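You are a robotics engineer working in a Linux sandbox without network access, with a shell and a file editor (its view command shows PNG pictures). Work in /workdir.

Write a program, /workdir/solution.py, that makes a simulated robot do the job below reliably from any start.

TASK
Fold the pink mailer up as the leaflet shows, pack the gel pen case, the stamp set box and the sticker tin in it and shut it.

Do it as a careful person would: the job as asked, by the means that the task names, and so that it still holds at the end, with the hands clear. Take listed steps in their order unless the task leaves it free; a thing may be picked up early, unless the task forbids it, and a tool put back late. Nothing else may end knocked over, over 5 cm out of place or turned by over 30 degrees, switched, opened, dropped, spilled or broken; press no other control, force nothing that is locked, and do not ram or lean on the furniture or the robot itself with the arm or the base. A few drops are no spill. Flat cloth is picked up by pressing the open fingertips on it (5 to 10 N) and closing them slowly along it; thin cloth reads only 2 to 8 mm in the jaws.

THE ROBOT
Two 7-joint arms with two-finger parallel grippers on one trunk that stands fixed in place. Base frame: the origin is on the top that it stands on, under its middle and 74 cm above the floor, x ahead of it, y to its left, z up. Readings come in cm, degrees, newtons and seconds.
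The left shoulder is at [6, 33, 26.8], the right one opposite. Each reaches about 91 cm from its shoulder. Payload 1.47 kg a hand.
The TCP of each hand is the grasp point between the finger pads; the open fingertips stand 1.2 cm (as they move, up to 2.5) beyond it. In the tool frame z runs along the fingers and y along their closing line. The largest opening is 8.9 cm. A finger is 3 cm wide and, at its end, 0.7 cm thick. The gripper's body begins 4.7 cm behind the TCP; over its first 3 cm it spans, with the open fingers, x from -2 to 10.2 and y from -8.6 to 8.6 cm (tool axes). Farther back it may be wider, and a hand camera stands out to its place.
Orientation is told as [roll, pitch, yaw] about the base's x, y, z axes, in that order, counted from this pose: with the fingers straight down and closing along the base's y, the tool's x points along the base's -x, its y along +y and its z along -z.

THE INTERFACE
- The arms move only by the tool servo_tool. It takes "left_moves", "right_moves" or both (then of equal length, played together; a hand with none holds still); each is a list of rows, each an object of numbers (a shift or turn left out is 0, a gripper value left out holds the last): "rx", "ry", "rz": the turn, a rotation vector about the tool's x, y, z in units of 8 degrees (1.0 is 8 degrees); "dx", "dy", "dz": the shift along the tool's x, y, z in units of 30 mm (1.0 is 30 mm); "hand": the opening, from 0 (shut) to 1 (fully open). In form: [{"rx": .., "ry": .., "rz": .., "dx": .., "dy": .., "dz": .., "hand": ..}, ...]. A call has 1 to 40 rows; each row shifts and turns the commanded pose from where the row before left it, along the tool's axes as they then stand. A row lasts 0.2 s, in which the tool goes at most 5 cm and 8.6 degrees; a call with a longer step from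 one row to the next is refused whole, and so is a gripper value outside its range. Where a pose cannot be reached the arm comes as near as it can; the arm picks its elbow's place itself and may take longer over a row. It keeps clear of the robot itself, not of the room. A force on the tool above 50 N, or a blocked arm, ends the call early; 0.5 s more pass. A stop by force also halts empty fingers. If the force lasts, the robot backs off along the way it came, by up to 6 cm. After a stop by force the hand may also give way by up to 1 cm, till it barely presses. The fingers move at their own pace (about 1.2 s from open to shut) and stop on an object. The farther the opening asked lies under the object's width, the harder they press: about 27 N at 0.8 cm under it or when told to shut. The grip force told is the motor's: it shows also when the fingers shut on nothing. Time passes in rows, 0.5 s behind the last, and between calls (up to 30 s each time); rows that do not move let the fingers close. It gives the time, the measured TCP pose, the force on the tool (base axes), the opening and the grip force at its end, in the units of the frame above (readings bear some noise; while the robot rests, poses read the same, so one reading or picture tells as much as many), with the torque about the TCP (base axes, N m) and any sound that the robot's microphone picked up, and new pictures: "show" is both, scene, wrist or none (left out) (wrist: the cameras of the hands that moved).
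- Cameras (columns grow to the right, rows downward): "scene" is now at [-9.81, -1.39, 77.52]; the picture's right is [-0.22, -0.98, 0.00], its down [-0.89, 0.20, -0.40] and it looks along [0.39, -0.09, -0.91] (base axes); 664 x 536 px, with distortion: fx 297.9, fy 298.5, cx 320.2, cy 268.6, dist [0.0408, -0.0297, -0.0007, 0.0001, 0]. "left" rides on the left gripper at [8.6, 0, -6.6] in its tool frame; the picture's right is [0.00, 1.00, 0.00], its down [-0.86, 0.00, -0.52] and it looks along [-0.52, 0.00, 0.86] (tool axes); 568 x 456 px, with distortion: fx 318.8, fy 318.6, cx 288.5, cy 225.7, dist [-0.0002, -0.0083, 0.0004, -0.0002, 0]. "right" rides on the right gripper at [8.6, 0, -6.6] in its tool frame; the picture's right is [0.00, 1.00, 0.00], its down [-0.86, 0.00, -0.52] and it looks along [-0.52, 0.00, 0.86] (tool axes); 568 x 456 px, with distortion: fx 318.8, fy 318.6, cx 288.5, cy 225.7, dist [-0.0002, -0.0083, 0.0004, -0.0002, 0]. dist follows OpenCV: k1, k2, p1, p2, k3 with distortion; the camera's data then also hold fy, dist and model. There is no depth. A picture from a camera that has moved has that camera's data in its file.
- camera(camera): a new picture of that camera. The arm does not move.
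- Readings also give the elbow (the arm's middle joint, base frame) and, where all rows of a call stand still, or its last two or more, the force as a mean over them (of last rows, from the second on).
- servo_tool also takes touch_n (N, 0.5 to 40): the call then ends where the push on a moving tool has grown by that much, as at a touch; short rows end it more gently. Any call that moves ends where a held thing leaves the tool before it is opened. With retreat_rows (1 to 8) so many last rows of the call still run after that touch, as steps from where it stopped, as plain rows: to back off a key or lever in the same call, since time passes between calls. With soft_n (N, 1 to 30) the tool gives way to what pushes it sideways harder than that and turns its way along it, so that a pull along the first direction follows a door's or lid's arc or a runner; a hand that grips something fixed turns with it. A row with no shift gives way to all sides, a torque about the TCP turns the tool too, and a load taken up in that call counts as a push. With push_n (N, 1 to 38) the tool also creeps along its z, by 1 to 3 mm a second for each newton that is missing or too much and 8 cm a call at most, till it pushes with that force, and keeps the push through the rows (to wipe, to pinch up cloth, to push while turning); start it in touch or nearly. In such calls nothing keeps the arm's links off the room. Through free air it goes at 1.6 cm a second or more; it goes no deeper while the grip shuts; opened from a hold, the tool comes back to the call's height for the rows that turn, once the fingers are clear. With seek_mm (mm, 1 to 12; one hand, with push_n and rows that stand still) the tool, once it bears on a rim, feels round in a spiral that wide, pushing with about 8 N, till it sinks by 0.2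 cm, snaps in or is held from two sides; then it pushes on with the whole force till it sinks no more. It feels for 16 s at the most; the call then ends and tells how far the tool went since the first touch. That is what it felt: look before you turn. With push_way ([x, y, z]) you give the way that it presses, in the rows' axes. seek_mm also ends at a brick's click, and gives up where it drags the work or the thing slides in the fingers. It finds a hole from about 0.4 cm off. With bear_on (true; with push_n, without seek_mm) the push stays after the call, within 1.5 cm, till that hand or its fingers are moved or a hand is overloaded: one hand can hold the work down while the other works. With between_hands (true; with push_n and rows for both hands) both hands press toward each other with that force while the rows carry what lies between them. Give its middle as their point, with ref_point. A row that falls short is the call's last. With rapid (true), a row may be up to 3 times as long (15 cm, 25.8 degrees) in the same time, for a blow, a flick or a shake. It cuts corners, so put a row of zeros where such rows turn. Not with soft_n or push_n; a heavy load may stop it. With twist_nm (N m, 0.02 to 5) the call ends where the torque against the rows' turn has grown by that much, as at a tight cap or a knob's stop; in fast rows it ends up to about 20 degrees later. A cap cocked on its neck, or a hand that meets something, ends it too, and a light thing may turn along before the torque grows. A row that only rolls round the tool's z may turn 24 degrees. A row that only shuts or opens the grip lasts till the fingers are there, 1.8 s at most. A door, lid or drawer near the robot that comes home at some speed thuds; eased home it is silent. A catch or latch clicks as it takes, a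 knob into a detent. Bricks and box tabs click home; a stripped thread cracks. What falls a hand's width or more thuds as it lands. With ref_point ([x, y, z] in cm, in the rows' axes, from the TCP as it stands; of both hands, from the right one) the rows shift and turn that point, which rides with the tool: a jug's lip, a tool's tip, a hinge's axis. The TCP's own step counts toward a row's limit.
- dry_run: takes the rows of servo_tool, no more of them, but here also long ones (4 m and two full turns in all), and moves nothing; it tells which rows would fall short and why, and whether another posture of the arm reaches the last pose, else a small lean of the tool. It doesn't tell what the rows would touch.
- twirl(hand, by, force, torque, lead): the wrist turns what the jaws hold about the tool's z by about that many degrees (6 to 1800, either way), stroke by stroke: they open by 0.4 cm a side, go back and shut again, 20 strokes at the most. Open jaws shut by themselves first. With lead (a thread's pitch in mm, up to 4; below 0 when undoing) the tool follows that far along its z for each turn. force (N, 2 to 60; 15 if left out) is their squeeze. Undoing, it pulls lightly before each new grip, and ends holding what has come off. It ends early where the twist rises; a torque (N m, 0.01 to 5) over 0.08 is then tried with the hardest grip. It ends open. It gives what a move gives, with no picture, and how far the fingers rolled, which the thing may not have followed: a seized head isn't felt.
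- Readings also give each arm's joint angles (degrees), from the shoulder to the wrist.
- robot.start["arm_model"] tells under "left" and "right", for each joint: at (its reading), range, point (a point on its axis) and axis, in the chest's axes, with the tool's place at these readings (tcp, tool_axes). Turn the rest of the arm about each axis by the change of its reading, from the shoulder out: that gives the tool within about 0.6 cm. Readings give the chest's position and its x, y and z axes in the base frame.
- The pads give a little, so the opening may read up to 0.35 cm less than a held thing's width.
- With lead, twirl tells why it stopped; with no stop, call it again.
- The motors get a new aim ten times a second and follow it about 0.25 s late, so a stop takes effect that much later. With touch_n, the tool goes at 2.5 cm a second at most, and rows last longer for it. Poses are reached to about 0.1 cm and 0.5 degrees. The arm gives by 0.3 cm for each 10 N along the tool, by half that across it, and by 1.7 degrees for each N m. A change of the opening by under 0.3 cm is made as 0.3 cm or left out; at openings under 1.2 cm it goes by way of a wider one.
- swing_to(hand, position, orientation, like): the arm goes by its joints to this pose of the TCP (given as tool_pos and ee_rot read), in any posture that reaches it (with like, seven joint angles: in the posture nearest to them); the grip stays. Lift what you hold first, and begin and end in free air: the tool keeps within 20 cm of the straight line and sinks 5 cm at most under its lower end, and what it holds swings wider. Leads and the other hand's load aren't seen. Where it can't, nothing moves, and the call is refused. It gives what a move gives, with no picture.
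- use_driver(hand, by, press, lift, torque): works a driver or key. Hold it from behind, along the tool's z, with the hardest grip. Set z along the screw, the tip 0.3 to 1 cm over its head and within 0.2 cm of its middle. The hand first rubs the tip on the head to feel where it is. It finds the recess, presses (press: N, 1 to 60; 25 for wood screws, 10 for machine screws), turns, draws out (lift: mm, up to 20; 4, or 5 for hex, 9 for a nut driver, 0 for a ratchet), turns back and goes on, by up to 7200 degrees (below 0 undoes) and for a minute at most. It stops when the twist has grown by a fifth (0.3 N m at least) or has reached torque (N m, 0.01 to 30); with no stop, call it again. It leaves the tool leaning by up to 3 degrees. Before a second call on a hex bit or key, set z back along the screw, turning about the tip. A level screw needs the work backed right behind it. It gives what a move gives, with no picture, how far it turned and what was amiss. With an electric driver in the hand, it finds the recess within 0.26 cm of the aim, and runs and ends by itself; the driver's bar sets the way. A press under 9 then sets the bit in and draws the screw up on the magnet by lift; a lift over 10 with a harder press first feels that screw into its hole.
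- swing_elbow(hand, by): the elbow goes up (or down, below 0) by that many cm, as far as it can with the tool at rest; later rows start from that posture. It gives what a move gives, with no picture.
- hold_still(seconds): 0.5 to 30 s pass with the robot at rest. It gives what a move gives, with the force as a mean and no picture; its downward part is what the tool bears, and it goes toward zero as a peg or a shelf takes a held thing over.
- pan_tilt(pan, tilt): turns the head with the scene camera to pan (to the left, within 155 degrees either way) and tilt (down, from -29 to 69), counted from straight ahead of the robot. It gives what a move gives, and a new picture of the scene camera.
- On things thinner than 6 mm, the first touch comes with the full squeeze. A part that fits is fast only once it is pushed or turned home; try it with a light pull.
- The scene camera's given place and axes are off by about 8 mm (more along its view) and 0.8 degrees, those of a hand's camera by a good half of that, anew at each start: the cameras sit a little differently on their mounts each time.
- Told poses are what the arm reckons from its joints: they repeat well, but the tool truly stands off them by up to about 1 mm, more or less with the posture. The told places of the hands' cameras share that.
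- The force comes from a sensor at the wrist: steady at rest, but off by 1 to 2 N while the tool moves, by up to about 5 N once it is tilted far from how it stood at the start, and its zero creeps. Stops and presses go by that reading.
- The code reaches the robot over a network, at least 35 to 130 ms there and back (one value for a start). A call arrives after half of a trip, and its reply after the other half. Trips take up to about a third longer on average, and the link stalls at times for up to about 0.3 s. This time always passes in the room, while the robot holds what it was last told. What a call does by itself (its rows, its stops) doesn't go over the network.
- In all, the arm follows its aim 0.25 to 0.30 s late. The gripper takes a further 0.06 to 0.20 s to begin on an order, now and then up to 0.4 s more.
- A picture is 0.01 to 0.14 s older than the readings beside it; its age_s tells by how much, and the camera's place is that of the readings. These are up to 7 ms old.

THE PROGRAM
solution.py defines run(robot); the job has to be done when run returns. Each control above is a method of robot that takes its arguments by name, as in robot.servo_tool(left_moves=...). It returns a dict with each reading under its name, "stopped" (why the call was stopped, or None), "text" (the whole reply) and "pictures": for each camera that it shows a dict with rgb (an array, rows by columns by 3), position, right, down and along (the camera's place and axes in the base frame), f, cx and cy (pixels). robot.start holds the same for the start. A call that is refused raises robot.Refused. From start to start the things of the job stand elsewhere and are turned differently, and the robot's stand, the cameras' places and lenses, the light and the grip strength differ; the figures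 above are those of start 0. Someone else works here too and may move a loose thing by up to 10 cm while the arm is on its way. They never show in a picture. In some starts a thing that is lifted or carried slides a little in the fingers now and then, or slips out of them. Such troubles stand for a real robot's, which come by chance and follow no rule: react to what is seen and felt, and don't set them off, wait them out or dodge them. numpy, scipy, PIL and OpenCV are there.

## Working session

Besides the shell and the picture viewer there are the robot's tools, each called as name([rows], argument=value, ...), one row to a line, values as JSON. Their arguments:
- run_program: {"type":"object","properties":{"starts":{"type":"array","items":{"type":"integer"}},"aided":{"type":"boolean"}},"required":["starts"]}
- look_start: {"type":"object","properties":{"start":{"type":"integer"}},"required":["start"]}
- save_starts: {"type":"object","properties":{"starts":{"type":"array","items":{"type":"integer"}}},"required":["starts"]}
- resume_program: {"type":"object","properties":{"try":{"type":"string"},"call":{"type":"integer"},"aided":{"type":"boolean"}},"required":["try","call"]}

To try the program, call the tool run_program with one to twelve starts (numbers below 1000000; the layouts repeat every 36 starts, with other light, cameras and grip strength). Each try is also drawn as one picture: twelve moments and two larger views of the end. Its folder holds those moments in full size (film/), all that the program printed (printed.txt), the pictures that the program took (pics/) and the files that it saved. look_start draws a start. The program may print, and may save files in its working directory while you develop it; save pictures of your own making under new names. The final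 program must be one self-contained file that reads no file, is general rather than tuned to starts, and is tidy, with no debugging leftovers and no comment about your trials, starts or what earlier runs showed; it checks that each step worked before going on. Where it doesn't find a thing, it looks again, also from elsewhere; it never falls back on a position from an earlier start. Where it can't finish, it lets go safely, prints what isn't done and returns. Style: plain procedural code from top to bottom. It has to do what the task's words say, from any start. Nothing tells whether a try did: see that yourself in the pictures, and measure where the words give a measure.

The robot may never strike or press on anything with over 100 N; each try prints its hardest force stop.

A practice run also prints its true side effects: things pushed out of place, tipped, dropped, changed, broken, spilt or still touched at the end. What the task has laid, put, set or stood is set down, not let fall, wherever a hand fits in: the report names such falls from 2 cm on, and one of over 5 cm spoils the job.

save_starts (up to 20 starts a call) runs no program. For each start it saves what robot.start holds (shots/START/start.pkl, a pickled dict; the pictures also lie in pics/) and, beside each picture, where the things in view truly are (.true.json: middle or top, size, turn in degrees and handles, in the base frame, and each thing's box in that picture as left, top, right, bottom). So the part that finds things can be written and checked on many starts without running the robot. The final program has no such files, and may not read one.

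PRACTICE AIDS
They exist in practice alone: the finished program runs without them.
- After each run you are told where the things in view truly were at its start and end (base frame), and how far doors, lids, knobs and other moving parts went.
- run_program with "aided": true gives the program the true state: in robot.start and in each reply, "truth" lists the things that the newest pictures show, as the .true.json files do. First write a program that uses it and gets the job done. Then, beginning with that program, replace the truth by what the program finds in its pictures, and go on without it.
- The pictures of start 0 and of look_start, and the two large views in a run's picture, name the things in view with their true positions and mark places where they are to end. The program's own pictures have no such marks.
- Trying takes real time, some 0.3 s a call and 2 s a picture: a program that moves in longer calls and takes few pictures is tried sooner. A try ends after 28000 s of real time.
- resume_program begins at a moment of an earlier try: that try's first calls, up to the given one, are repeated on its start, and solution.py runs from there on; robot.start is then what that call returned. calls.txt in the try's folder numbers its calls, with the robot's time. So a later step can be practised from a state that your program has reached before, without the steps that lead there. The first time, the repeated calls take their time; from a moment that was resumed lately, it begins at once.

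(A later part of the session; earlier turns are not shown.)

```bash
cd /workdir; wc -l src/*.py dev/dev.py; cat src/a_core.py src/b_arm.py
```

```text
  236 src/a_core.py
  157 src/b_arm.py
   49 src/c_blank.py
  252 src/d_sight.py
  124 src/e_ways.py
  169 src/f_plan.py
  436 src/g_steps.py
   57 dev/dev.py
 1480 total
import re

import numpy as np
import cv2
from scipy import ndimage
from scipy.spatial.transform import Rotation

# Lengths are in cm, angles in degrees, forces in newtons. A pose is a 4 x 4 matrix.
HANDS = ('left', 'right')
SIDE = {'left': 1, 'right': -1}
OTHER = {'left': 'right', 'right': 'left'}
X, Y, Z = np.eye(3)
FULL = 8.88
TOOL_DOWN = np.diag([-1.0, 1.0, -1.0])
STATE = {'clicks': 0, 'mount': {hand: np.zeros(6) for hand in HANDS}, 'folds': {}, 'items': {}}


class Trouble(Exception):
    """A step has failed and cannot be made good."""


# ---------------------------------------------------------------- geometry

def sin(a):
    return np.sin(np.radians(a))


def cos(a):
    return np.cos(np.radians(a))


def unit(v):
    return np.asarray(v, float) / np.linalg.norm(v)


def turn(axis, angle):
    return Rotation.from_rotvec(np.radians(angle) * np.asarray(axis, float)).as_matrix()


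def pose(position, axes=np.eye(3)):
    T = np.eye(4)
    T[:3, :3] = axes
    T[:3, 3] = position
    return T


def shift(x=0.0, y=0.0, z=0.0):
    return pose([x, y, z])


def about(point, axis, angle):
    """The turn about an axis through a point."""
    R = turn(axis, angle)
    return pose(np.asarray(point, float) - R @ point, R)


def flat_pose(x, y, yaw, z=0.0):
    return pose([x, y, z], turn(Z, yaw))


def yaw_of(T):
    return np.degrees(np.arctan2(T[1, 0], T[0, 0]))


def apply(T, points):
    return np.asarray(points, float) @ T[:3, :3].T + T[:3, 3]


def carried(frames, points):
    """Points as they lie in each of many frames."""
    return np.einsum('nij,kj->nki', frames[:, :3, :3], np.asarray(points, float)) + frames[:, None, :3, 3]


def inverse(T):
    return pose(-T[:3, :3].T @ T[:3, 3], T[:3, :3].T)


def tool_axes(wrist_side, camera_side):
    """Tool axes with the wrist and the camera towards the given sides of the fingertips."""
    z = -unit(wrist_side)
    x = unit(camera_side - z * np.dot(camera_side, z))
    return np.column_stack([x, np.cross(z, x), z])


def tip_length(width):
    """How far the fingertips stand beyond the TCP at this opening."""
    return np.sqrt(5.5 ** 2 - (width / 2 - 0.9) ** 2) - 3.0


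def fingers_at(point, axes, width=0.0, spot=(0.0, 0.0)):
    """The waypoint (pose, opening) that puts a spot (tool x, y) of the fingertips' plane on a point."""
    return pose(np.asarray(point, float) - axes @ [spot[0], spot[1], tip_length(width)], axes), width


def placed(T, waypoints):
    return [(T @ P, width) for P, width in waypoints]


# ---------------------------------------------------------------- moving

def measured(hand):
    reply = STATE['reply']
    axes = Rotation.from_euler('xyz', reply[hand + '_ee_rot'], degrees=True).as_matrix() @ TOOL_DOWN
    return pose(reply[hand + '_tool_pos'], axes)


def force(hand):
    return np.array(STATE['reply'][hand + '_wrist_force'], float)


def opening(hand):
    return STATE['reply'][hand + '_gripper_width']


def joints(hand):
    return np.array(STATE['reply'][hand + '_joint angles'], float)


def aim(hand):
    """The waypoint that the hand was last told."""
    return STATE['aim'][hand]


def take_measured_aim(hand):
    STATE['aim'][hand] = measured(hand), STATE['aim'][hand][1]


def split_into_rows(ways, step, swivel):
    """Waypoints for every row, per hand, from the hands' aims along their ways."""
    last = {hand: aim(hand) for hand in ways}
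    rows = {hand: [] for hand in ways}
    for targets in zip(*ways.values()):
        legs = {}
        for hand, (T, width) in zip(ways, targets):
            start = last[hand][0]
            legs[hand] = T[:3, 3] - start[:3, 3], Rotation.from_matrix(start[:3, :3].T @ T[:3, :3]).as_rotvec(), width
        count = int(max(max(1, np.ceil(np.linalg.norm(d) / step - 1e-6), np.ceil(np.degrees(np.linalg.norm(r)) / swivel - 1e-6))
                        for d, r, _ in legs.values()))
        for hand, (d, r, width) in legs.items():
            start, start_width = last[hand]
            for k in np.arange(1, count + 1) / count:
                axes = start[:3, :3] @ Rotation.from_rotvec(k * r).as_matrix()
                rows[hand].append((pose(start[:3, 3] + k * d, axes), start_width + k * (width - start_width)))
            last[hand] = rows[hand][-1]
    return rows


def row_between(a, b):
    step = inverse(a[0]) @ b[0]
    values = np.r_[step[:3, 3] / 3.0, Rotation.from_matrix(step[:3, :3]).as_rotvec(degrees=True) / 8.0]
    row = dict(zip(('dx', 'dy', 'dz', 'rx', 'ry', 'rz'), map(float, values)))
    if abs(a[1] - b[1]) > 1e-6:
        row['hand'] = float(np.clip(b[1] / FULL, 0, 1))
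    return row


def take_reply(reply):
    STATE['reply'] = reply
    STATE['clicks'] += sum(line.count('click') for line in reply['text'].splitlines() if line.startswith('heard'))
    return reply


def move_hands(ways, step=3.0, swivel=8.0, carrying=False, resumes=3, **options):
    """Takes one or both hands along their waypoints. Tells whether they got to the end."""
    rows = split_into_rows(ways, step, swivel)
    count = len(next(iter(rows.values())))
    for first in range(0, count, 40):
        moves = {}
        for hand in rows:
            part = [aim(hand)] + rows[hand][first:first + 40]
            moves[hand + '_moves'] = [row_between(a, b) for a, b in zip(part, part[1:])]
            STATE['aim'][hand] = part[-1]
        reply = take_reply(STATE['robot'].servo_tool(**moves, **options))
        if reply['stopped']:
            note('stopped:', reply['stopped'])
            # A stop drops the aims of both hands. One for card that parts from the fingers does no harm.
            row = re.search(r'row (\d+)', reply['stopped'])
            at = min(first + (int(row.group(1)) if row else 40), count) - 1
            rest = {hand: rows.get(hand, [aim(hand)] * count)[at:] for hand in HANDS}
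            for hand in HANDS:
                STATE['aim'][hand] = measured(hand), rest[hand][0][1]
            if carrying or not resumes or 'left the tool' not in reply['stopped']:
                return False
            return move_hands(rest, step, swivel, resumes=resumes - 1, **options)
        short = [hand for hand in rows if pose_gap(measured(hand), aim(hand)[0]) > 2.5]
        for hand in short:
            note('short:', hand, round(pose_gap(measured(hand), aim(hand)[0]), 1), joints(hand), [l for l in reply['text'].splitlines() if not l.startswith(('left_', 'right_', 'chest', 'head', 'time', 'truth'))])
            take_measured_aim(hand)
        if short:
            return False
    return True


def pose_gap(A, B):
    """The distance between two poses, a degree counting as 0.2 cm."""
    step = inverse(A) @ B
    return np.linalg.norm(step[:3, 3]) + 0.2 * np.degrees(Rotation.from_matrix(step[:3, :3]).magnitude())


def move(hand, way, step=3.0, swivel=8.0, **options):
    return move_hands({hand: way}, step, swivel, **options)


def nudge(hand, offset, step=3.0, **options):
    T, width = aim(hand)
    return move(hand, [(pose(offset) @ T, width)], step, **options)


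def grip(hand, width):
    """Opens or shuts the fingers and gives the opening that they reach."""
    STATE['aim'][hand] = aim(hand)[0], width
    if take_reply(STATE['robot'].servo_tool(**{hand + '_moves': [{'hand': float(width / FULL)}, {'dx': 0.0}]}))['stopped']:
        note('grip stopped', STATE['reply']['stopped'])
        aims = {h: [aim(h)] * 4 for h in HANDS}
        for h in HANDS:
            take_measured_aim(h)
        move_hands(aims)
    return opening(hand)


def wait(seconds):
    take_reply(STATE['robot'].hold_still(seconds=float(seconds)))


def press_down(hand, push):
    """Lowers a hand that hovers just over something until it bears on it with this force."""
    zero = force(hand)[2]
    nudge(hand, -0.7 * Z, 0.35)
    for _ in range(6):
        missing = push - (force(hand)[2] - zero)
        if missing < 0.15 * push:
            return True
        nudge(hand, -np.clip(missing / 30, 0.1, 0.6) * Z, 0.3)
    return False


# ---------------------------------------------------------------- the arms' reach

SHORTEST, LONGEST = 11.5, 62.0


def load_arms(start):
    chest = pose(start['chest position'], np.array(start['chest axes']).T)
    STATE['arms'] = {}
    for hand in HANDS:
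        model = start['arm_model'][hand]
        axes = np.array([unit(a) for a in model['axis']]) @ chest[:3, :3].T
        cross = np.array([np.cross(np.eye(3), a) for a in axes])
        tool = chest @ pose(model['tcp'], Rotation.from_matrix(np.array(model['tool_axes']).T).as_matrix())
        STATE['arms'][hand] = dict(at=np.array(model['at']), range=np.array(model['range']), axes=axes, cross=cross,
                                   cross2=cross @ cross, points=apply(chest, model['point']), tool=tool)


def forward(hand, angles):
    """The tool's pose and the joints' points and axes at these joint angles."""
    arm = STATE['arms'][hand]
    change = np.radians(angles - arm['at'])[:, None, None]
    turns = np.eye(3) + np.sin(change) * arm['cross'] + (1 - np.cos(change)) * arm['cross2']
    R, p, points, axes = np.eye(3), np.zeros(3), np.empty((7, 3)), np.empty((7, 3))
    for i in range(7):
        points[i], axes[i] = R @ arm['points'][i] + p, R @ arm['axes'][i]
        R = R @ turns[i]
        p = points[i] - R @ arm['points'][i]
    return pose(p, R) @ arm['tool'], points, axes


def solve_joints(hand, T, angles, rounds=40, settle=0):
    """Joint angles near the given ones that reach a pose, or None. The first `settle` rounds also ease the posture."""
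    low, high = (STATE['arms'][hand]['range'] + [4, -4]).T
    for k in range(rounds):
        now, points, axes = forward(hand, angles)
        error = np.r_[T[:3, 3] - now[:3, 3], 25 * cv2.Rodrigues(T[:3, :3] @ now[:3, :3].T)[0].ravel()]
        size = np.linalg.norm(error)
        if size < 0.1 and k >= settle:
            return angles
        J = np.vstack([np.cross(axes, now[:3, 3] - points).T, 25 * axes.T])
        J_inv = J.T @ np.linalg.inv(J @ J.T + 2.0 * np.eye(6))
        change = J_inv @ error * min(1, 12 / (size + 1e-9))
        if k < settle:
            ease = -0.3 * ((2 * angles - low - high) / (high - low)) ** 5 - np.radians(angles) * [0, 0, 0.1, 0, 0.03, 0, 0]
            change += ease - J_inv @ (J @ ease)
        angles = np.clip(angles + np.degrees(change), low, high)
    return None


def posture_for(hand, T):
    """Easy joint angles for a pose, or None."""
    arm = STATE['arms'][hand]
    wrist = apply(T, [0, 0, -25]) - arm['points'][0]
    bearing = np.degrees(np.arctan2(wrist[1], wrist[0])) * np.sign(arm['axes'][0][2])
    found = []
    for twist, bend in ((0, 70), (70, 70), (-70, 70), (0, -20)):
        for roll in (-100, 100):
            angles = solve_joints(hand, T, np.array([bearing, 10, 0, 90, twist, bend, roll], float), 60, 35)
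            if angles is not None:
                low, high = arm['range'].T
                strain = np.sum(((2 * angles - low - high) / (high - low)) ** 6) + np.radians(angles) ** 2 @ [0, 0, 0.3, 0, 0.05, 0, 0]
                found.append((strain, tuple(angles)))
    return np.array(min(found)[1]) if found else None


def swing(hand, waypoint):
    """Goes by the joints to a waypoint in free air, in an easy posture."""
    T, width = waypoint
    angles = posture_for(hand, T)
    if angles is None:
        note('no posture', hand, T[:3, 3])
        return False
    orientation = Rotation.from_matrix(T[:3, :3] @ TOOL_DOWN).as_euler('xyz', degrees=True)
    try:
        take_reply(STATE['robot'].swing_to(hand=hand, position=T[:3, 3].tolist(), orientation=orientation.tolist(), like=angles.tolist()))
    except STATE['robot'].Refused as why:
        note('swing refused', hand, why)
        return False
    if STATE['reply']['stopped'] or pose_gap(measured(hand), T) > 1.0:
        note('swing stopped', STATE['reply']['stopped'])
        take_measured_aim(hand)
        return False
    STATE['aim'][hand] = T, aim(hand)[1]
    return True


def shoulder(hand):
    return STATE['arms'][hand]['points'][0]


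def stretch(hand, T):
    """How far the middle of the wrist is from the shoulder, for one pose of the tool or for many."""
    z = T[..., :3, 2]
    line = T[..., :3, 3] - 26.9 * z - shoulder(hand)
    along = np.sum(line * z, axis=-1)
    return np.hypot(along, np.linalg.norm(line - along[..., None] * z, axis=-1) - 7.6)


def wrist_roll(hand, T):
    """How far the camera's side is turned from the way that the arm points."""
    out = T[..., :2, 3] - 26.9 * T[..., :2, 2] - shoulder(hand)[:2]
    return (np.degrees(np.arctan2(T[..., 1, 0], T[..., 0, 0]) - np.arctan2(out[..., 1], out[..., 0])) + 180) % 360 - 180


def eased(hand, waypoint):
    """The waypoint, with the wrist leaning towards the shoulder as far as the arm's length asks."""
    T, width = waypoint
    tips = apply(T, [0, 0, tip_length(width)])
    for _ in range(90):
        if stretch(hand, T) <= LONGEST:
            break
        T = about(tips, unit(np.cross(shoulder(hand) - tips, T[:3, 2])), 0.5) @ T
    return T, width


def polar(hand, T, roll):
    """A pose as seen from the shoulder: bearing, distance, height, the camera's roll (near the given one) and the lean."""
    x, y, z = T[:3, 3] - shoulder(hand) * [1, 1, 0]
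    bearing = np.degrees(np.arctan2(y, x))
    axis = np.cross(-Z, T[:3, 2])
    lean = axis / np.sinc(np.arccos(np.clip(-T[2, 2], -1, 1)) / np.pi)
    heading = yaw_of(Rotation.from_rotvec(-lean).as_matrix() @ T[:3, :3])
    return np.array([bearing, np.hypot(x, y), z, roll + (heading - bearing - roll + 180) % 360 - 180, *lean[:2]])


def travel(hand, waypoint, height=0.0, step=4.5, carrying=False):
    """Takes a hand round its shoulder to a waypoint, no lower than a height on the way."""
    ends = np.array([polar(hand, aim(hand)[0], joints(hand)[6]), polar(hand, waypoint[0], wrist_roll(hand, waypoint[0]))])
    ends[:, 2] = np.maximum(ends[:, 2], height)
    count = 2 + int(np.max(np.abs(ends[1] - ends[0])[:4] / [12, 12, 12, 30]))
    way = []
    for bearing, distance, z, roll, *lean in np.linspace(*ends, count):
        axes = Rotation.from_rotvec([*lean, 0]).as_matrix() @ turn(Z, bearing + roll + 180) @ TOOL_DOWN
        way.append(eased(hand, (pose(shoulder(hand) * [1, 1, 0] + [distance * cos(bearing), distance * sin(bearing), z], axes), waypoint[1])))
    if move(hand, way + [waypoint], step, 8.4, carrying=carrying):
        return True
    return not STATE['reply']['stopped'] and swing(hand, way[-1]) and move(hand, [waypoint], step, carrying=carrying)


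def hand_balls(width):
    """Balls (middle in the tool's frame, radius) that cover a hand and its wrist."""
    tip = tip_length(width)
    fingers = [(x, s * (width / 2 + y), tip - z, r) for s in (1, -1)
               for x, y, z, r in ((0.8, 0.3, 0.7, 1.0), (-0.8, 0.3, 0.7, 1.0), (0, 0.6, 2.2, 1.7), (0, 1.0, 4.2, 1.8), (0, 2.6, 6.3, 2.0))]
    return np.array(fingers + [(0, 0, -6.5, 2.8), (0, 4.5, -7.5, 2.4), (0, -4.5, -7.5, 2.4), (8.8, 0, -6.8, 3.0), (6, 0, -10, 3.0),
                               (-3.5, 0, -10.6, 3.0), (0, 0, -11.5, 5.0), (0, 0, -17, 4.8), (0, 0, -22, 4.8), (0, 0, -27, 5.2)])


def robot_balls(hand):
    """Balls in the base frame that cover an arm as it stands."""
    balls = hand_balls(opening(hand))
    _, points, _ = forward(hand, joints(hand))
    chain = [points[0] * [1, 1, 0], points[0], points[3], points[5], points[6]]
    links = [np.r_[p, 6.5] for a, b in zip(chain, chain[1:]) for p in np.linspace(a, b, 8)]
    return np.vstack([np.c_[apply(measured(hand), balls[:, :3]), balls[:, 3]], links])
```

```bash
cd /workdir; cat src/c_blank.py src/d_sight.py
```

```text
# ---------------------------------------------------------------- the mailer
# Its frame lies on the table under the middle of its floor: x to the front wall, y to the left.

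CARD = 0.3
HALF_DEPTH, HALF_WIDTH, WALL = 5.75, 9.58, 6.65
EAR_HINGE, WING_HINGE, LID_HINGE, TUCK_HINGE = 9.25, 8.42, -12.49, -23.65


def both_halves(half):
    return half + [(x, -y) for x, y in half[::-1]]


def list_panels():
    """Per panel, as the blank lies flat: its parent, a point of its crease, the way it extends and its outline."""
    panels = {
        'floor': (None, None, None, both_halves([(5.75, 9.58), (-5.75, 9.58)])),
        'front': ('floor', (5.75, 0), (1, 0), both_halves([(12.4, 9.25), (5.75, 9.25)])),
        'back': ('floor', (-5.75, 0), (-1, 0), both_halves([(-5.75, 9.25), (LID_HINGE, 9.25)])),
        'lid': ('back', (LID_HINGE, 0), (-1, 0), both_halves([(LID_HINGE, 8.42), (TUCK_HINGE, 8.42)])),
        'tuck': ('lid', (TUCK_HINGE, 0), (-1, 0), both_halves([(TUCK_HINGE, 8.0), (-27.7, 8.0), (-29.15, 7.4), (-29.78, 6.0)]))}
    ear = [(6.03, 9.25), (12.2, 9.25), (12.2, 11.7), (10.7, 14.55), (6.03, 14.55)]
    for hand, s in SIDE.items():
        for name, parent, crease, outline in (
                ('front ear', 'front', EAR_HINGE, ear),
                ('back ear', 'back', EAR_HINGE, [(-x, y) for x, y in ear]),
                ('outer', 'floor', 9.58, [(5.9, 9.58), (5.9, 16.28), (-5.9, 16.28), (-5.9, 9.58)]),
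                ('top', hand + ' outer', 16.28, [(5.45, 16.28), (5.45, 16.97), (-5.45, 16.97), (-5.45, 16.28)]),
                ('inner', hand + ' top', 16.97, [(5.45, 16.97), (5.2, 23.45), (-5.2, 23.45), (-5.45, 16.97)]),
                ('wing', 'lid', WING_HINGE, [(-12.7, 8.42), (-13.35, 10.3), (-15.0, 12.5), (-17.6, 14.22), (-20.95, 14.22), (-23.0, 8.42)])):
            panels[hand + ' ' + name] = parent, (0, s * crease), (0, s), [(x, s * y) for x, y in outline]
    return panels


PANELS = list_panels()


def panel_poses(folds):
    """Where each panel has gone from the flat blank, given the creases' angles."""
    poses = {}
    for name, (parent, crease, way, _) in PANELS.items():
        if parent is None:
            poses[name] = np.eye(4)
        elif folds.get(name):
            poses[name] = poses[parent] @ about([*crease, CARD / 2], np.cross([*way, 0], Z), folds[name])
        else:
            poses[name] = poses[parent]
    return poses


# ---------------------------------------------------------------- seeing

MOUNT_DOUBT = np.array([0.4, 0.4, 0.7, 0.45, 0.45, 0.45])


def take_picture(hand):
    picture = dict(STATE['robot'].camera(camera=hand)['pictures'][hand], hand=hand)
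    picture['balls'] = np.vstack([robot_balls(h) for h in HANDS])
    return prepared(picture)


def prepared(picture):
    """The picture with its tints (red and blue against green), its pinkness and the part that the robot leaves free."""
    rgb = cv2.GaussianBlur(picture['rgb'].astype(np.float32), (0, 0), 0.7)
    logs = np.log(rgb + 10)
    red, blue = logs[..., 0] - logs[..., 1], logs[..., 2] - logs[..., 1]
    pink = np.clip(np.minimum(red + blue, 2 * (red - blue)), 0, 0.6) * np.clip((rgb[..., 0] - 30) / 35, 0, 1)
    free = np.ones(pink.shape, np.uint8)
    balls = picture['balls']
    depths = apply(inverse(camera_pose(picture)), balls[:, :3])[:, 2]
    for pixel, radius, depth in zip(project(picture, balls[:, :3]), balls[:, 3], depths):
        if depth > 2 * radius:
            cv2.circle(free, tuple(int(c) for c in pixel), int(picture['f'] * radius / depth), 0, -1)
    return dict(picture, red=red, blue=blue, light=rgb.mean(-1), pink=pink, free=free.astype(np.float32))


def camera_pose(picture, mount=None):
    """The camera's pose: as told, and corrected for the way it sits on its mount."""
    mount = STATE['mount'][picture['hand']] if mount is None else mount
    told = pose(picture['position'], np.column_stack([picture['right'], picture['down'], picture['along']]))
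    return told @ pose(mount[:3], Rotation.from_rotvec(mount[3:], degrees=True).as_matrix())


def project(picture, points, mount=None):
    p = apply(inverse(camera_pose(picture, mount)), points)
    x, y = np.moveaxis(p[..., :2] / np.maximum(p[..., 2:], 0.5), -1, 0)
    k1, k2, p1, p2, k3 = picture['dist']
    r2 = np.minimum(x * x + y * y, 2.0)
    gain = 1 + r2 * (k1 + r2 * (k2 + r2 * k3))
    near = r2 < 2.0
    return np.stack([picture['cx'] + picture['f'] * (x * gain + near * (2 * p1 * x * y + p2 * (r2 + 2 * x * x))),
                     picture['cy'] + picture['fy'] * (y * gain + near * (2 * p2 * x * y + p1 * (r2 + 2 * y * y)))], -1)


def sample(image, pixels):
    pixels = np.clip(pixels, -100, 2000).astype(np.float32)
    return cv2.remap(image, pixels[..., 0], pixels[..., 1], cv2.INTER_LINEAR)


def plane(corner, size, cell, z):
    """The points of a level grid; rows run along x and columns along y."""
    x, y = np.meshgrid(*[c + np.arange(0, s, cell) for c, s in zip(corner, size)], indexing='ij')
    return np.stack([x, y, np.full_like(x, z, float)], -1)


def stencil(outlines, yaw, cell, reach):
    """A mask of outlines turned by an angle, with their origin in its middle."""
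    half = int(reach / cell)
    mask = np.zeros((2 * half + 1,) * 2, np.uint8)
    for corners in outlines:
        corners = np.asarray(corners, float)[:, :2] @ turn(Z, yaw)[:2, :2].T / cell + half
        cv2.fillPoly(mask, [np.round(corners[:, ::-1] * 16).astype(np.int32)], 255, cv2.LINE_AA, 4)
    return mask.astype(np.float32) / 255


def correlate(grid, mask):
    return cv2.filter2D(grid.astype(np.float32), -1, mask, borderType=cv2.BORDER_CONSTANT)


def list_rim_points():
    """Points along the panels' edges: the panel's number, the point and one a little outside it."""
    rows = []
    for number, panel in enumerate(PANELS.values()):
        corners = np.array(panel[3], float)
        for a, b in zip(corners, np.roll(corners, -1, 0)):
            out = unit([b[1] - a[1], a[0] - b[0]])
            out *= np.sign(out @ (a + b - 2 * corners.mean(0)))
            count = int(np.linalg.norm(b - a) / 0.6)
            along = unit(b - a)
            for share in (np.arange(count) + 0.5) / max(count, 1):
                p = a + share * (b - a)
                rows.append([number, *p, CARD / 2, *(p + 0.2 * along), CARD / 2, *(p + 0.2 * out), CARD / 2])
    rows = np.array(rows)
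    return rows[:, 0].astype(int), rows[:, 1:].reshape(-1, 3, 3)


RIM_PANEL, RIM_POINTS = list_rim_points()


def rim_points(B, folds):
    poses = (B @ np.array(list(panel_poses(folds).values())))[RIM_PANEL]
    return np.einsum('nij,nkj->nki', poses[:, :3, :3], RIM_POINTS) + poses[:, None, :3, 3]


def silhouette(picture, B, folds, mount=None):
    mask = np.zeros(picture['pink'].shape, np.uint8)
    for name, T in panel_poses(folds).items():
        corners = project(picture, apply(B @ T, [(x, y, CARD / 2) for x, y in PANELS[name][3]]), mount)
        cv2.fillPoly(mask, [np.round(np.clip(corners, -2000, 2000) * 16).astype(np.int32)], 1, cv2.LINE_8, 4)
    return mask.astype(np.float32)


def outline(picture, B, folds, mount=None):
    """The rim points that lie on the model's outline in a picture: their numbers, places, normals and pixels to the cm."""
    points = rim_points(B, folds)
    at, along, out = np.moveaxis(project(picture, points, mount), 1, 0)
    normal = (along - at)[:, ::-1] * [1, -1]
    normal /= np.linalg.norm(normal, axis=1, keepdims=True) + 1e-9
    normal *= np.sign(np.sum(normal * (out - at), 1, keepdims=True))
    scale = picture['f'] / np.linalg.norm(points[:, 0] - picture['position'], axis=1, keepdims=True)
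    across = at[:, None] + normal[:, None] * (scale * [-0.5, 0.3, 0.55, 0.9])[..., None]
    inside = sample(silhouette(picture, B, folds, mount), across) > 0.5
    chosen = np.flatnonzero(inside[:, 0] & ~inside[:, 1:].any(1) & (sample(picture['free'], across).min(1) > 0.99))
    return chosen, at[chosen], normal[chosen], scale[chosen]


def match_edges(picture, B, folds, mount, reach):
    """Pairs the model's outline with pink edges up to a distance away.
    Gives the rim points' numbers, their normals, the edges' places in the picture, and how many were looked for."""
    chosen, at, normal, scale = outline(picture, B, folds, mount)
    if not len(chosen):
        return chosen, normal, at, 0
    steps = np.arange(-int(reach * scale.max()) - 4, int(reach * scale.max()) + 5)
    line = at[:, None] + normal[:, None] * steps[:, None]
    profile = sample(picture['pink'], line)
    drop = (profile[:, :-4] + profile[:, 1:-3] - profile[:, 3:-1] - profile[:, 4:]) / 2
    steps = steps[2:-2]
    worth = np.minimum(drop, 0.2 + 0.2 * drop) * (1 - 0.5 * (steps / (reach * scale + 1)) ** 2) * (sample(picture['free'], line)[:, 2:-2] > 0.99)
    best = np.clip(np.argmax(worth, 1), 1, len(steps) - 2)
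    rows = np.arange(len(best))
    before, peak, after = (drop[rows, best + k] for k in (-1, 0, 1))
    offset = steps[best] + np.clip(0.5 * (after - before) / np.maximum(2 * peak - before - after, 1e-3), -1.5, 1.5)
    good = (peak > 0.13) & (worth[rows, best] > 0.07)
    return chosen[good], normal[good], (at + normal * offset[:, None])[good], len(chosen)


def fit_mailer(pictures, B, folds, loose=(), calibrate=False, reaches=(2.0, 1.2, 0.7, 0.4, 0.3)):
    """Fits the mailer's pose, its loose creases and perhaps the cameras' mounts to the outline in pictures.
    Gives the pose, the creases' angles, the mounts and the share of the outline that agrees."""
    count = 3 + len(loose)
    doubt = np.r_[3.0, 3.0, 10.0, [15.0] * len(loose), np.tile(MOUNT_DOUBT, 2 * calibrate)]
    values = np.r_[np.zeros(count), [m for hand in HANDS for m in STATE['mount'][hand]] * calibrate]

    def model(values):
        mounts = dict(zip(HANDS, values[count:].reshape(2, 6))) if calibrate else STATE['mount']
        return B @ flat_pose(*values[:3]), dict(folds, **{n: folds.get(n, 0) + v for n, v in zip(loose, values[3:])}), mounts

    def misses(values):
        now, angles, mounts = model(values)
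        points = rim_points(now, angles)[:, 0]
        return np.concatenate([np.sum((project(p, points[chosen], mounts[p['hand']]) - edges) * normal, 1)
                               for p, (chosen, normal, edges, _) in zip(pictures, matches)])

    for reach in reaches:
        now, angles, mounts = model(values)
        matches = [match_edges(p, now, angles, mounts[p['hand']], reach) for p in pictures]
        for _ in range(3):
            miss = misses(values)
            J = np.array([misses(values + 0.01 * e) - miss for e in np.eye(len(values))]).T / 0.01
            weight = 0.4 / (1 + (miss / (4.0 * reach)) ** 2) ** 2
            values = values - np.linalg.solve(J.T * weight @ J + np.diag(doubt ** -2), J.T * weight @ miss + values / doubt ** 2)
    looked = sum(m[3] for m in matches)
    STATE['last'] = matches, misses(values)
    return (*model(values), np.sum(np.abs(misses(values)) < 2.0) / max(looked, 40))


def search_mailer(picture, B, folds):
    """The pose near B at which the mailer's outline best parts pink from the rest of a picture."""
    chosen = outline(picture, B, folds)[0]
    if not len(chosen):
        return B
    points = rim_points(np.eye(4), folds)[chosen]
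    frames = np.array([B @ flat_pose(x, y, yaw) for x in np.arange(-12, 13, 1.5) for y in np.arange(-12, 13, 1.5) for yaw in range(-42, 43, 7)])
    inner, outer = (sample(np.minimum(picture['pink'], 0.3), project(picture, carried(frames, points[:, 0] + k * (points[:, 2] - points[:, 0]))))
                    for k in (-5, 5))
    return frames[np.argmax(np.mean(inner - outer, 1))]


# ---------------------------------------------------------------- the map of the table

MAP_CORNER, MAP_SIZE = np.array([-20.0, -110.0]), (120, 220)
BLANK_OUTLINES = [panel[3] for panel in PANELS.values()]


def map_layers(pictures):
    """Per square centimetre of the table's plane: whether it is seen, pink, dark or of the table's colour."""
    grid = plane(MAP_CORNER - 0.25, MAP_SIZE, 0.5, 0.0)
    nearest = np.full(grid.shape[:2], np.inf)
    layers = np.zeros(grid.shape[:2] + (4,), np.float32)
    for picture in pictures:
        pixels = project(picture, grid)
        red, blue, light, pink, free = (sample(picture[name], pixels) for name in ('red', 'blue', 'light', 'pink', 'free'))
        seen = free > 0.99
        bright = np.percentile(light[seen], 90)
        plain = seen & (light > 0.6 * bright) & (pink < 0.2)
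        table = (np.hypot(red - np.median(red[plain]), 0.7 * (blue - np.median(blue[plain]))) < 0.11) & (light > 0.35 * bright)
        distance = np.where(seen, np.linalg.norm(grid - picture['position'], axis=-1), np.inf)
        layers[distance < nearest] = np.stack([seen, pink > 0.25, light < 0.3 * bright, table], -1)[distance < nearest]
        nearest = np.minimum(nearest, distance)
    return np.moveaxis(cv2.resize(layers, MAP_SIZE[::-1], interpolation=cv2.INTER_AREA), -1, 0)


def find_blank(pictures):
    """The flat blank's rough pose in the pictures, or None."""
    seen, pink, dark, table = map_layers(pictures)
    best = 0, None
    for yaw in range(-180, 180, 4):
        inner = stencil(BLANK_OUTLINES, yaw, 1.0, 35)
        around = cv2.dilate(inner, np.ones((5, 5))) - inner
        score = (correlate(pink - (seen - pink), inner) - correlate(pink, around)) / inner.sum()
        cell = np.unravel_index(np.argmax(score), score.shape)
        if score[cell] > best[0]:
            best = score[cell], flat_pose(*(MAP_CORNER + cell), yaw)
    STATE['score'] = best[0]
    return best[1] if best[0] > 0.4 else None


# ---------------------------------------------------------------- the things to pack

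# Their length, width and height, and their tint (red, blue) against the table.
ITEMS = {'gel pen case': ((13.5, 4.0, 1.6), (-0.75, 0.0)),
         'stamp set box': ((9.5, 4.8, 1.7), (0.0, -0.7)),
         'sticker tin': ((7.0, 4.5, 1.6), (0.1, 0.45))}
BOARD = 0.6


def oblong(length, width):
    return both_halves([(length / 2, width / 2), (-length / 2, width / 2)])


def find_item(picture, name, corner, size, cell, base=BOARD, yaws=range(0, 180, 6)):
    """Looks in a part of the table for an item's white label in its coloured rim. Gives how well it fits, and its pose."""
    (length, width, height), tint = ITEMS[name]
    pixels = project(picture, plane(corner, size, cell, base + height))
    red, blue, light, free = (sample(picture[layer], pixels) for layer in ('red', 'blue', 'light', 'free'))
    tints = np.stack([red - 0.11, blue + 0.16], -1)
    along, aside = tints @ unit(tint), np.abs(tints @ unit([-tint[1], tint[0]]))
    colour = np.clip((along - 1.5 * np.maximum(aside - 0.12, 0)) / np.linalg.norm(tint), 0, 1) * free
    white = np.clip(1.3 - np.linalg.norm(tints, axis=-1) / np.linalg.norm(tint), 0, 1) * np.clip(light / 90, 0, 1) * free
    scores = []
    for yaw in yaws:
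        whole, label, halo = (stencil([oblong(*s)], yaw, cell, length / 2 + 2) for s in (
            (length, width), (0.72 * length, 0.56 * width), (length + 3, width + 3)))
        rim, halo = (whole - label) / np.sum(whole - label), (halo - whole) / np.sum(halo - whole)
        label /= label.sum()
        scores.append(np.minimum(correlate(colour, rim - 0.6 * label - 0.4 * halo), correlate(white, label - 0.4 * rim)) * 0.5
                      + correlate(colour, rim - 0.6 * label - 0.4 * halo) * 0.5)
    scores = np.array(scores)
    k, i, j = np.unravel_index(np.argmax(scores), scores.shape)
    return scores[k, i, j], flat_pose(corner[0] + i * cell, corner[1] + j * cell, yaws[k], base)
```

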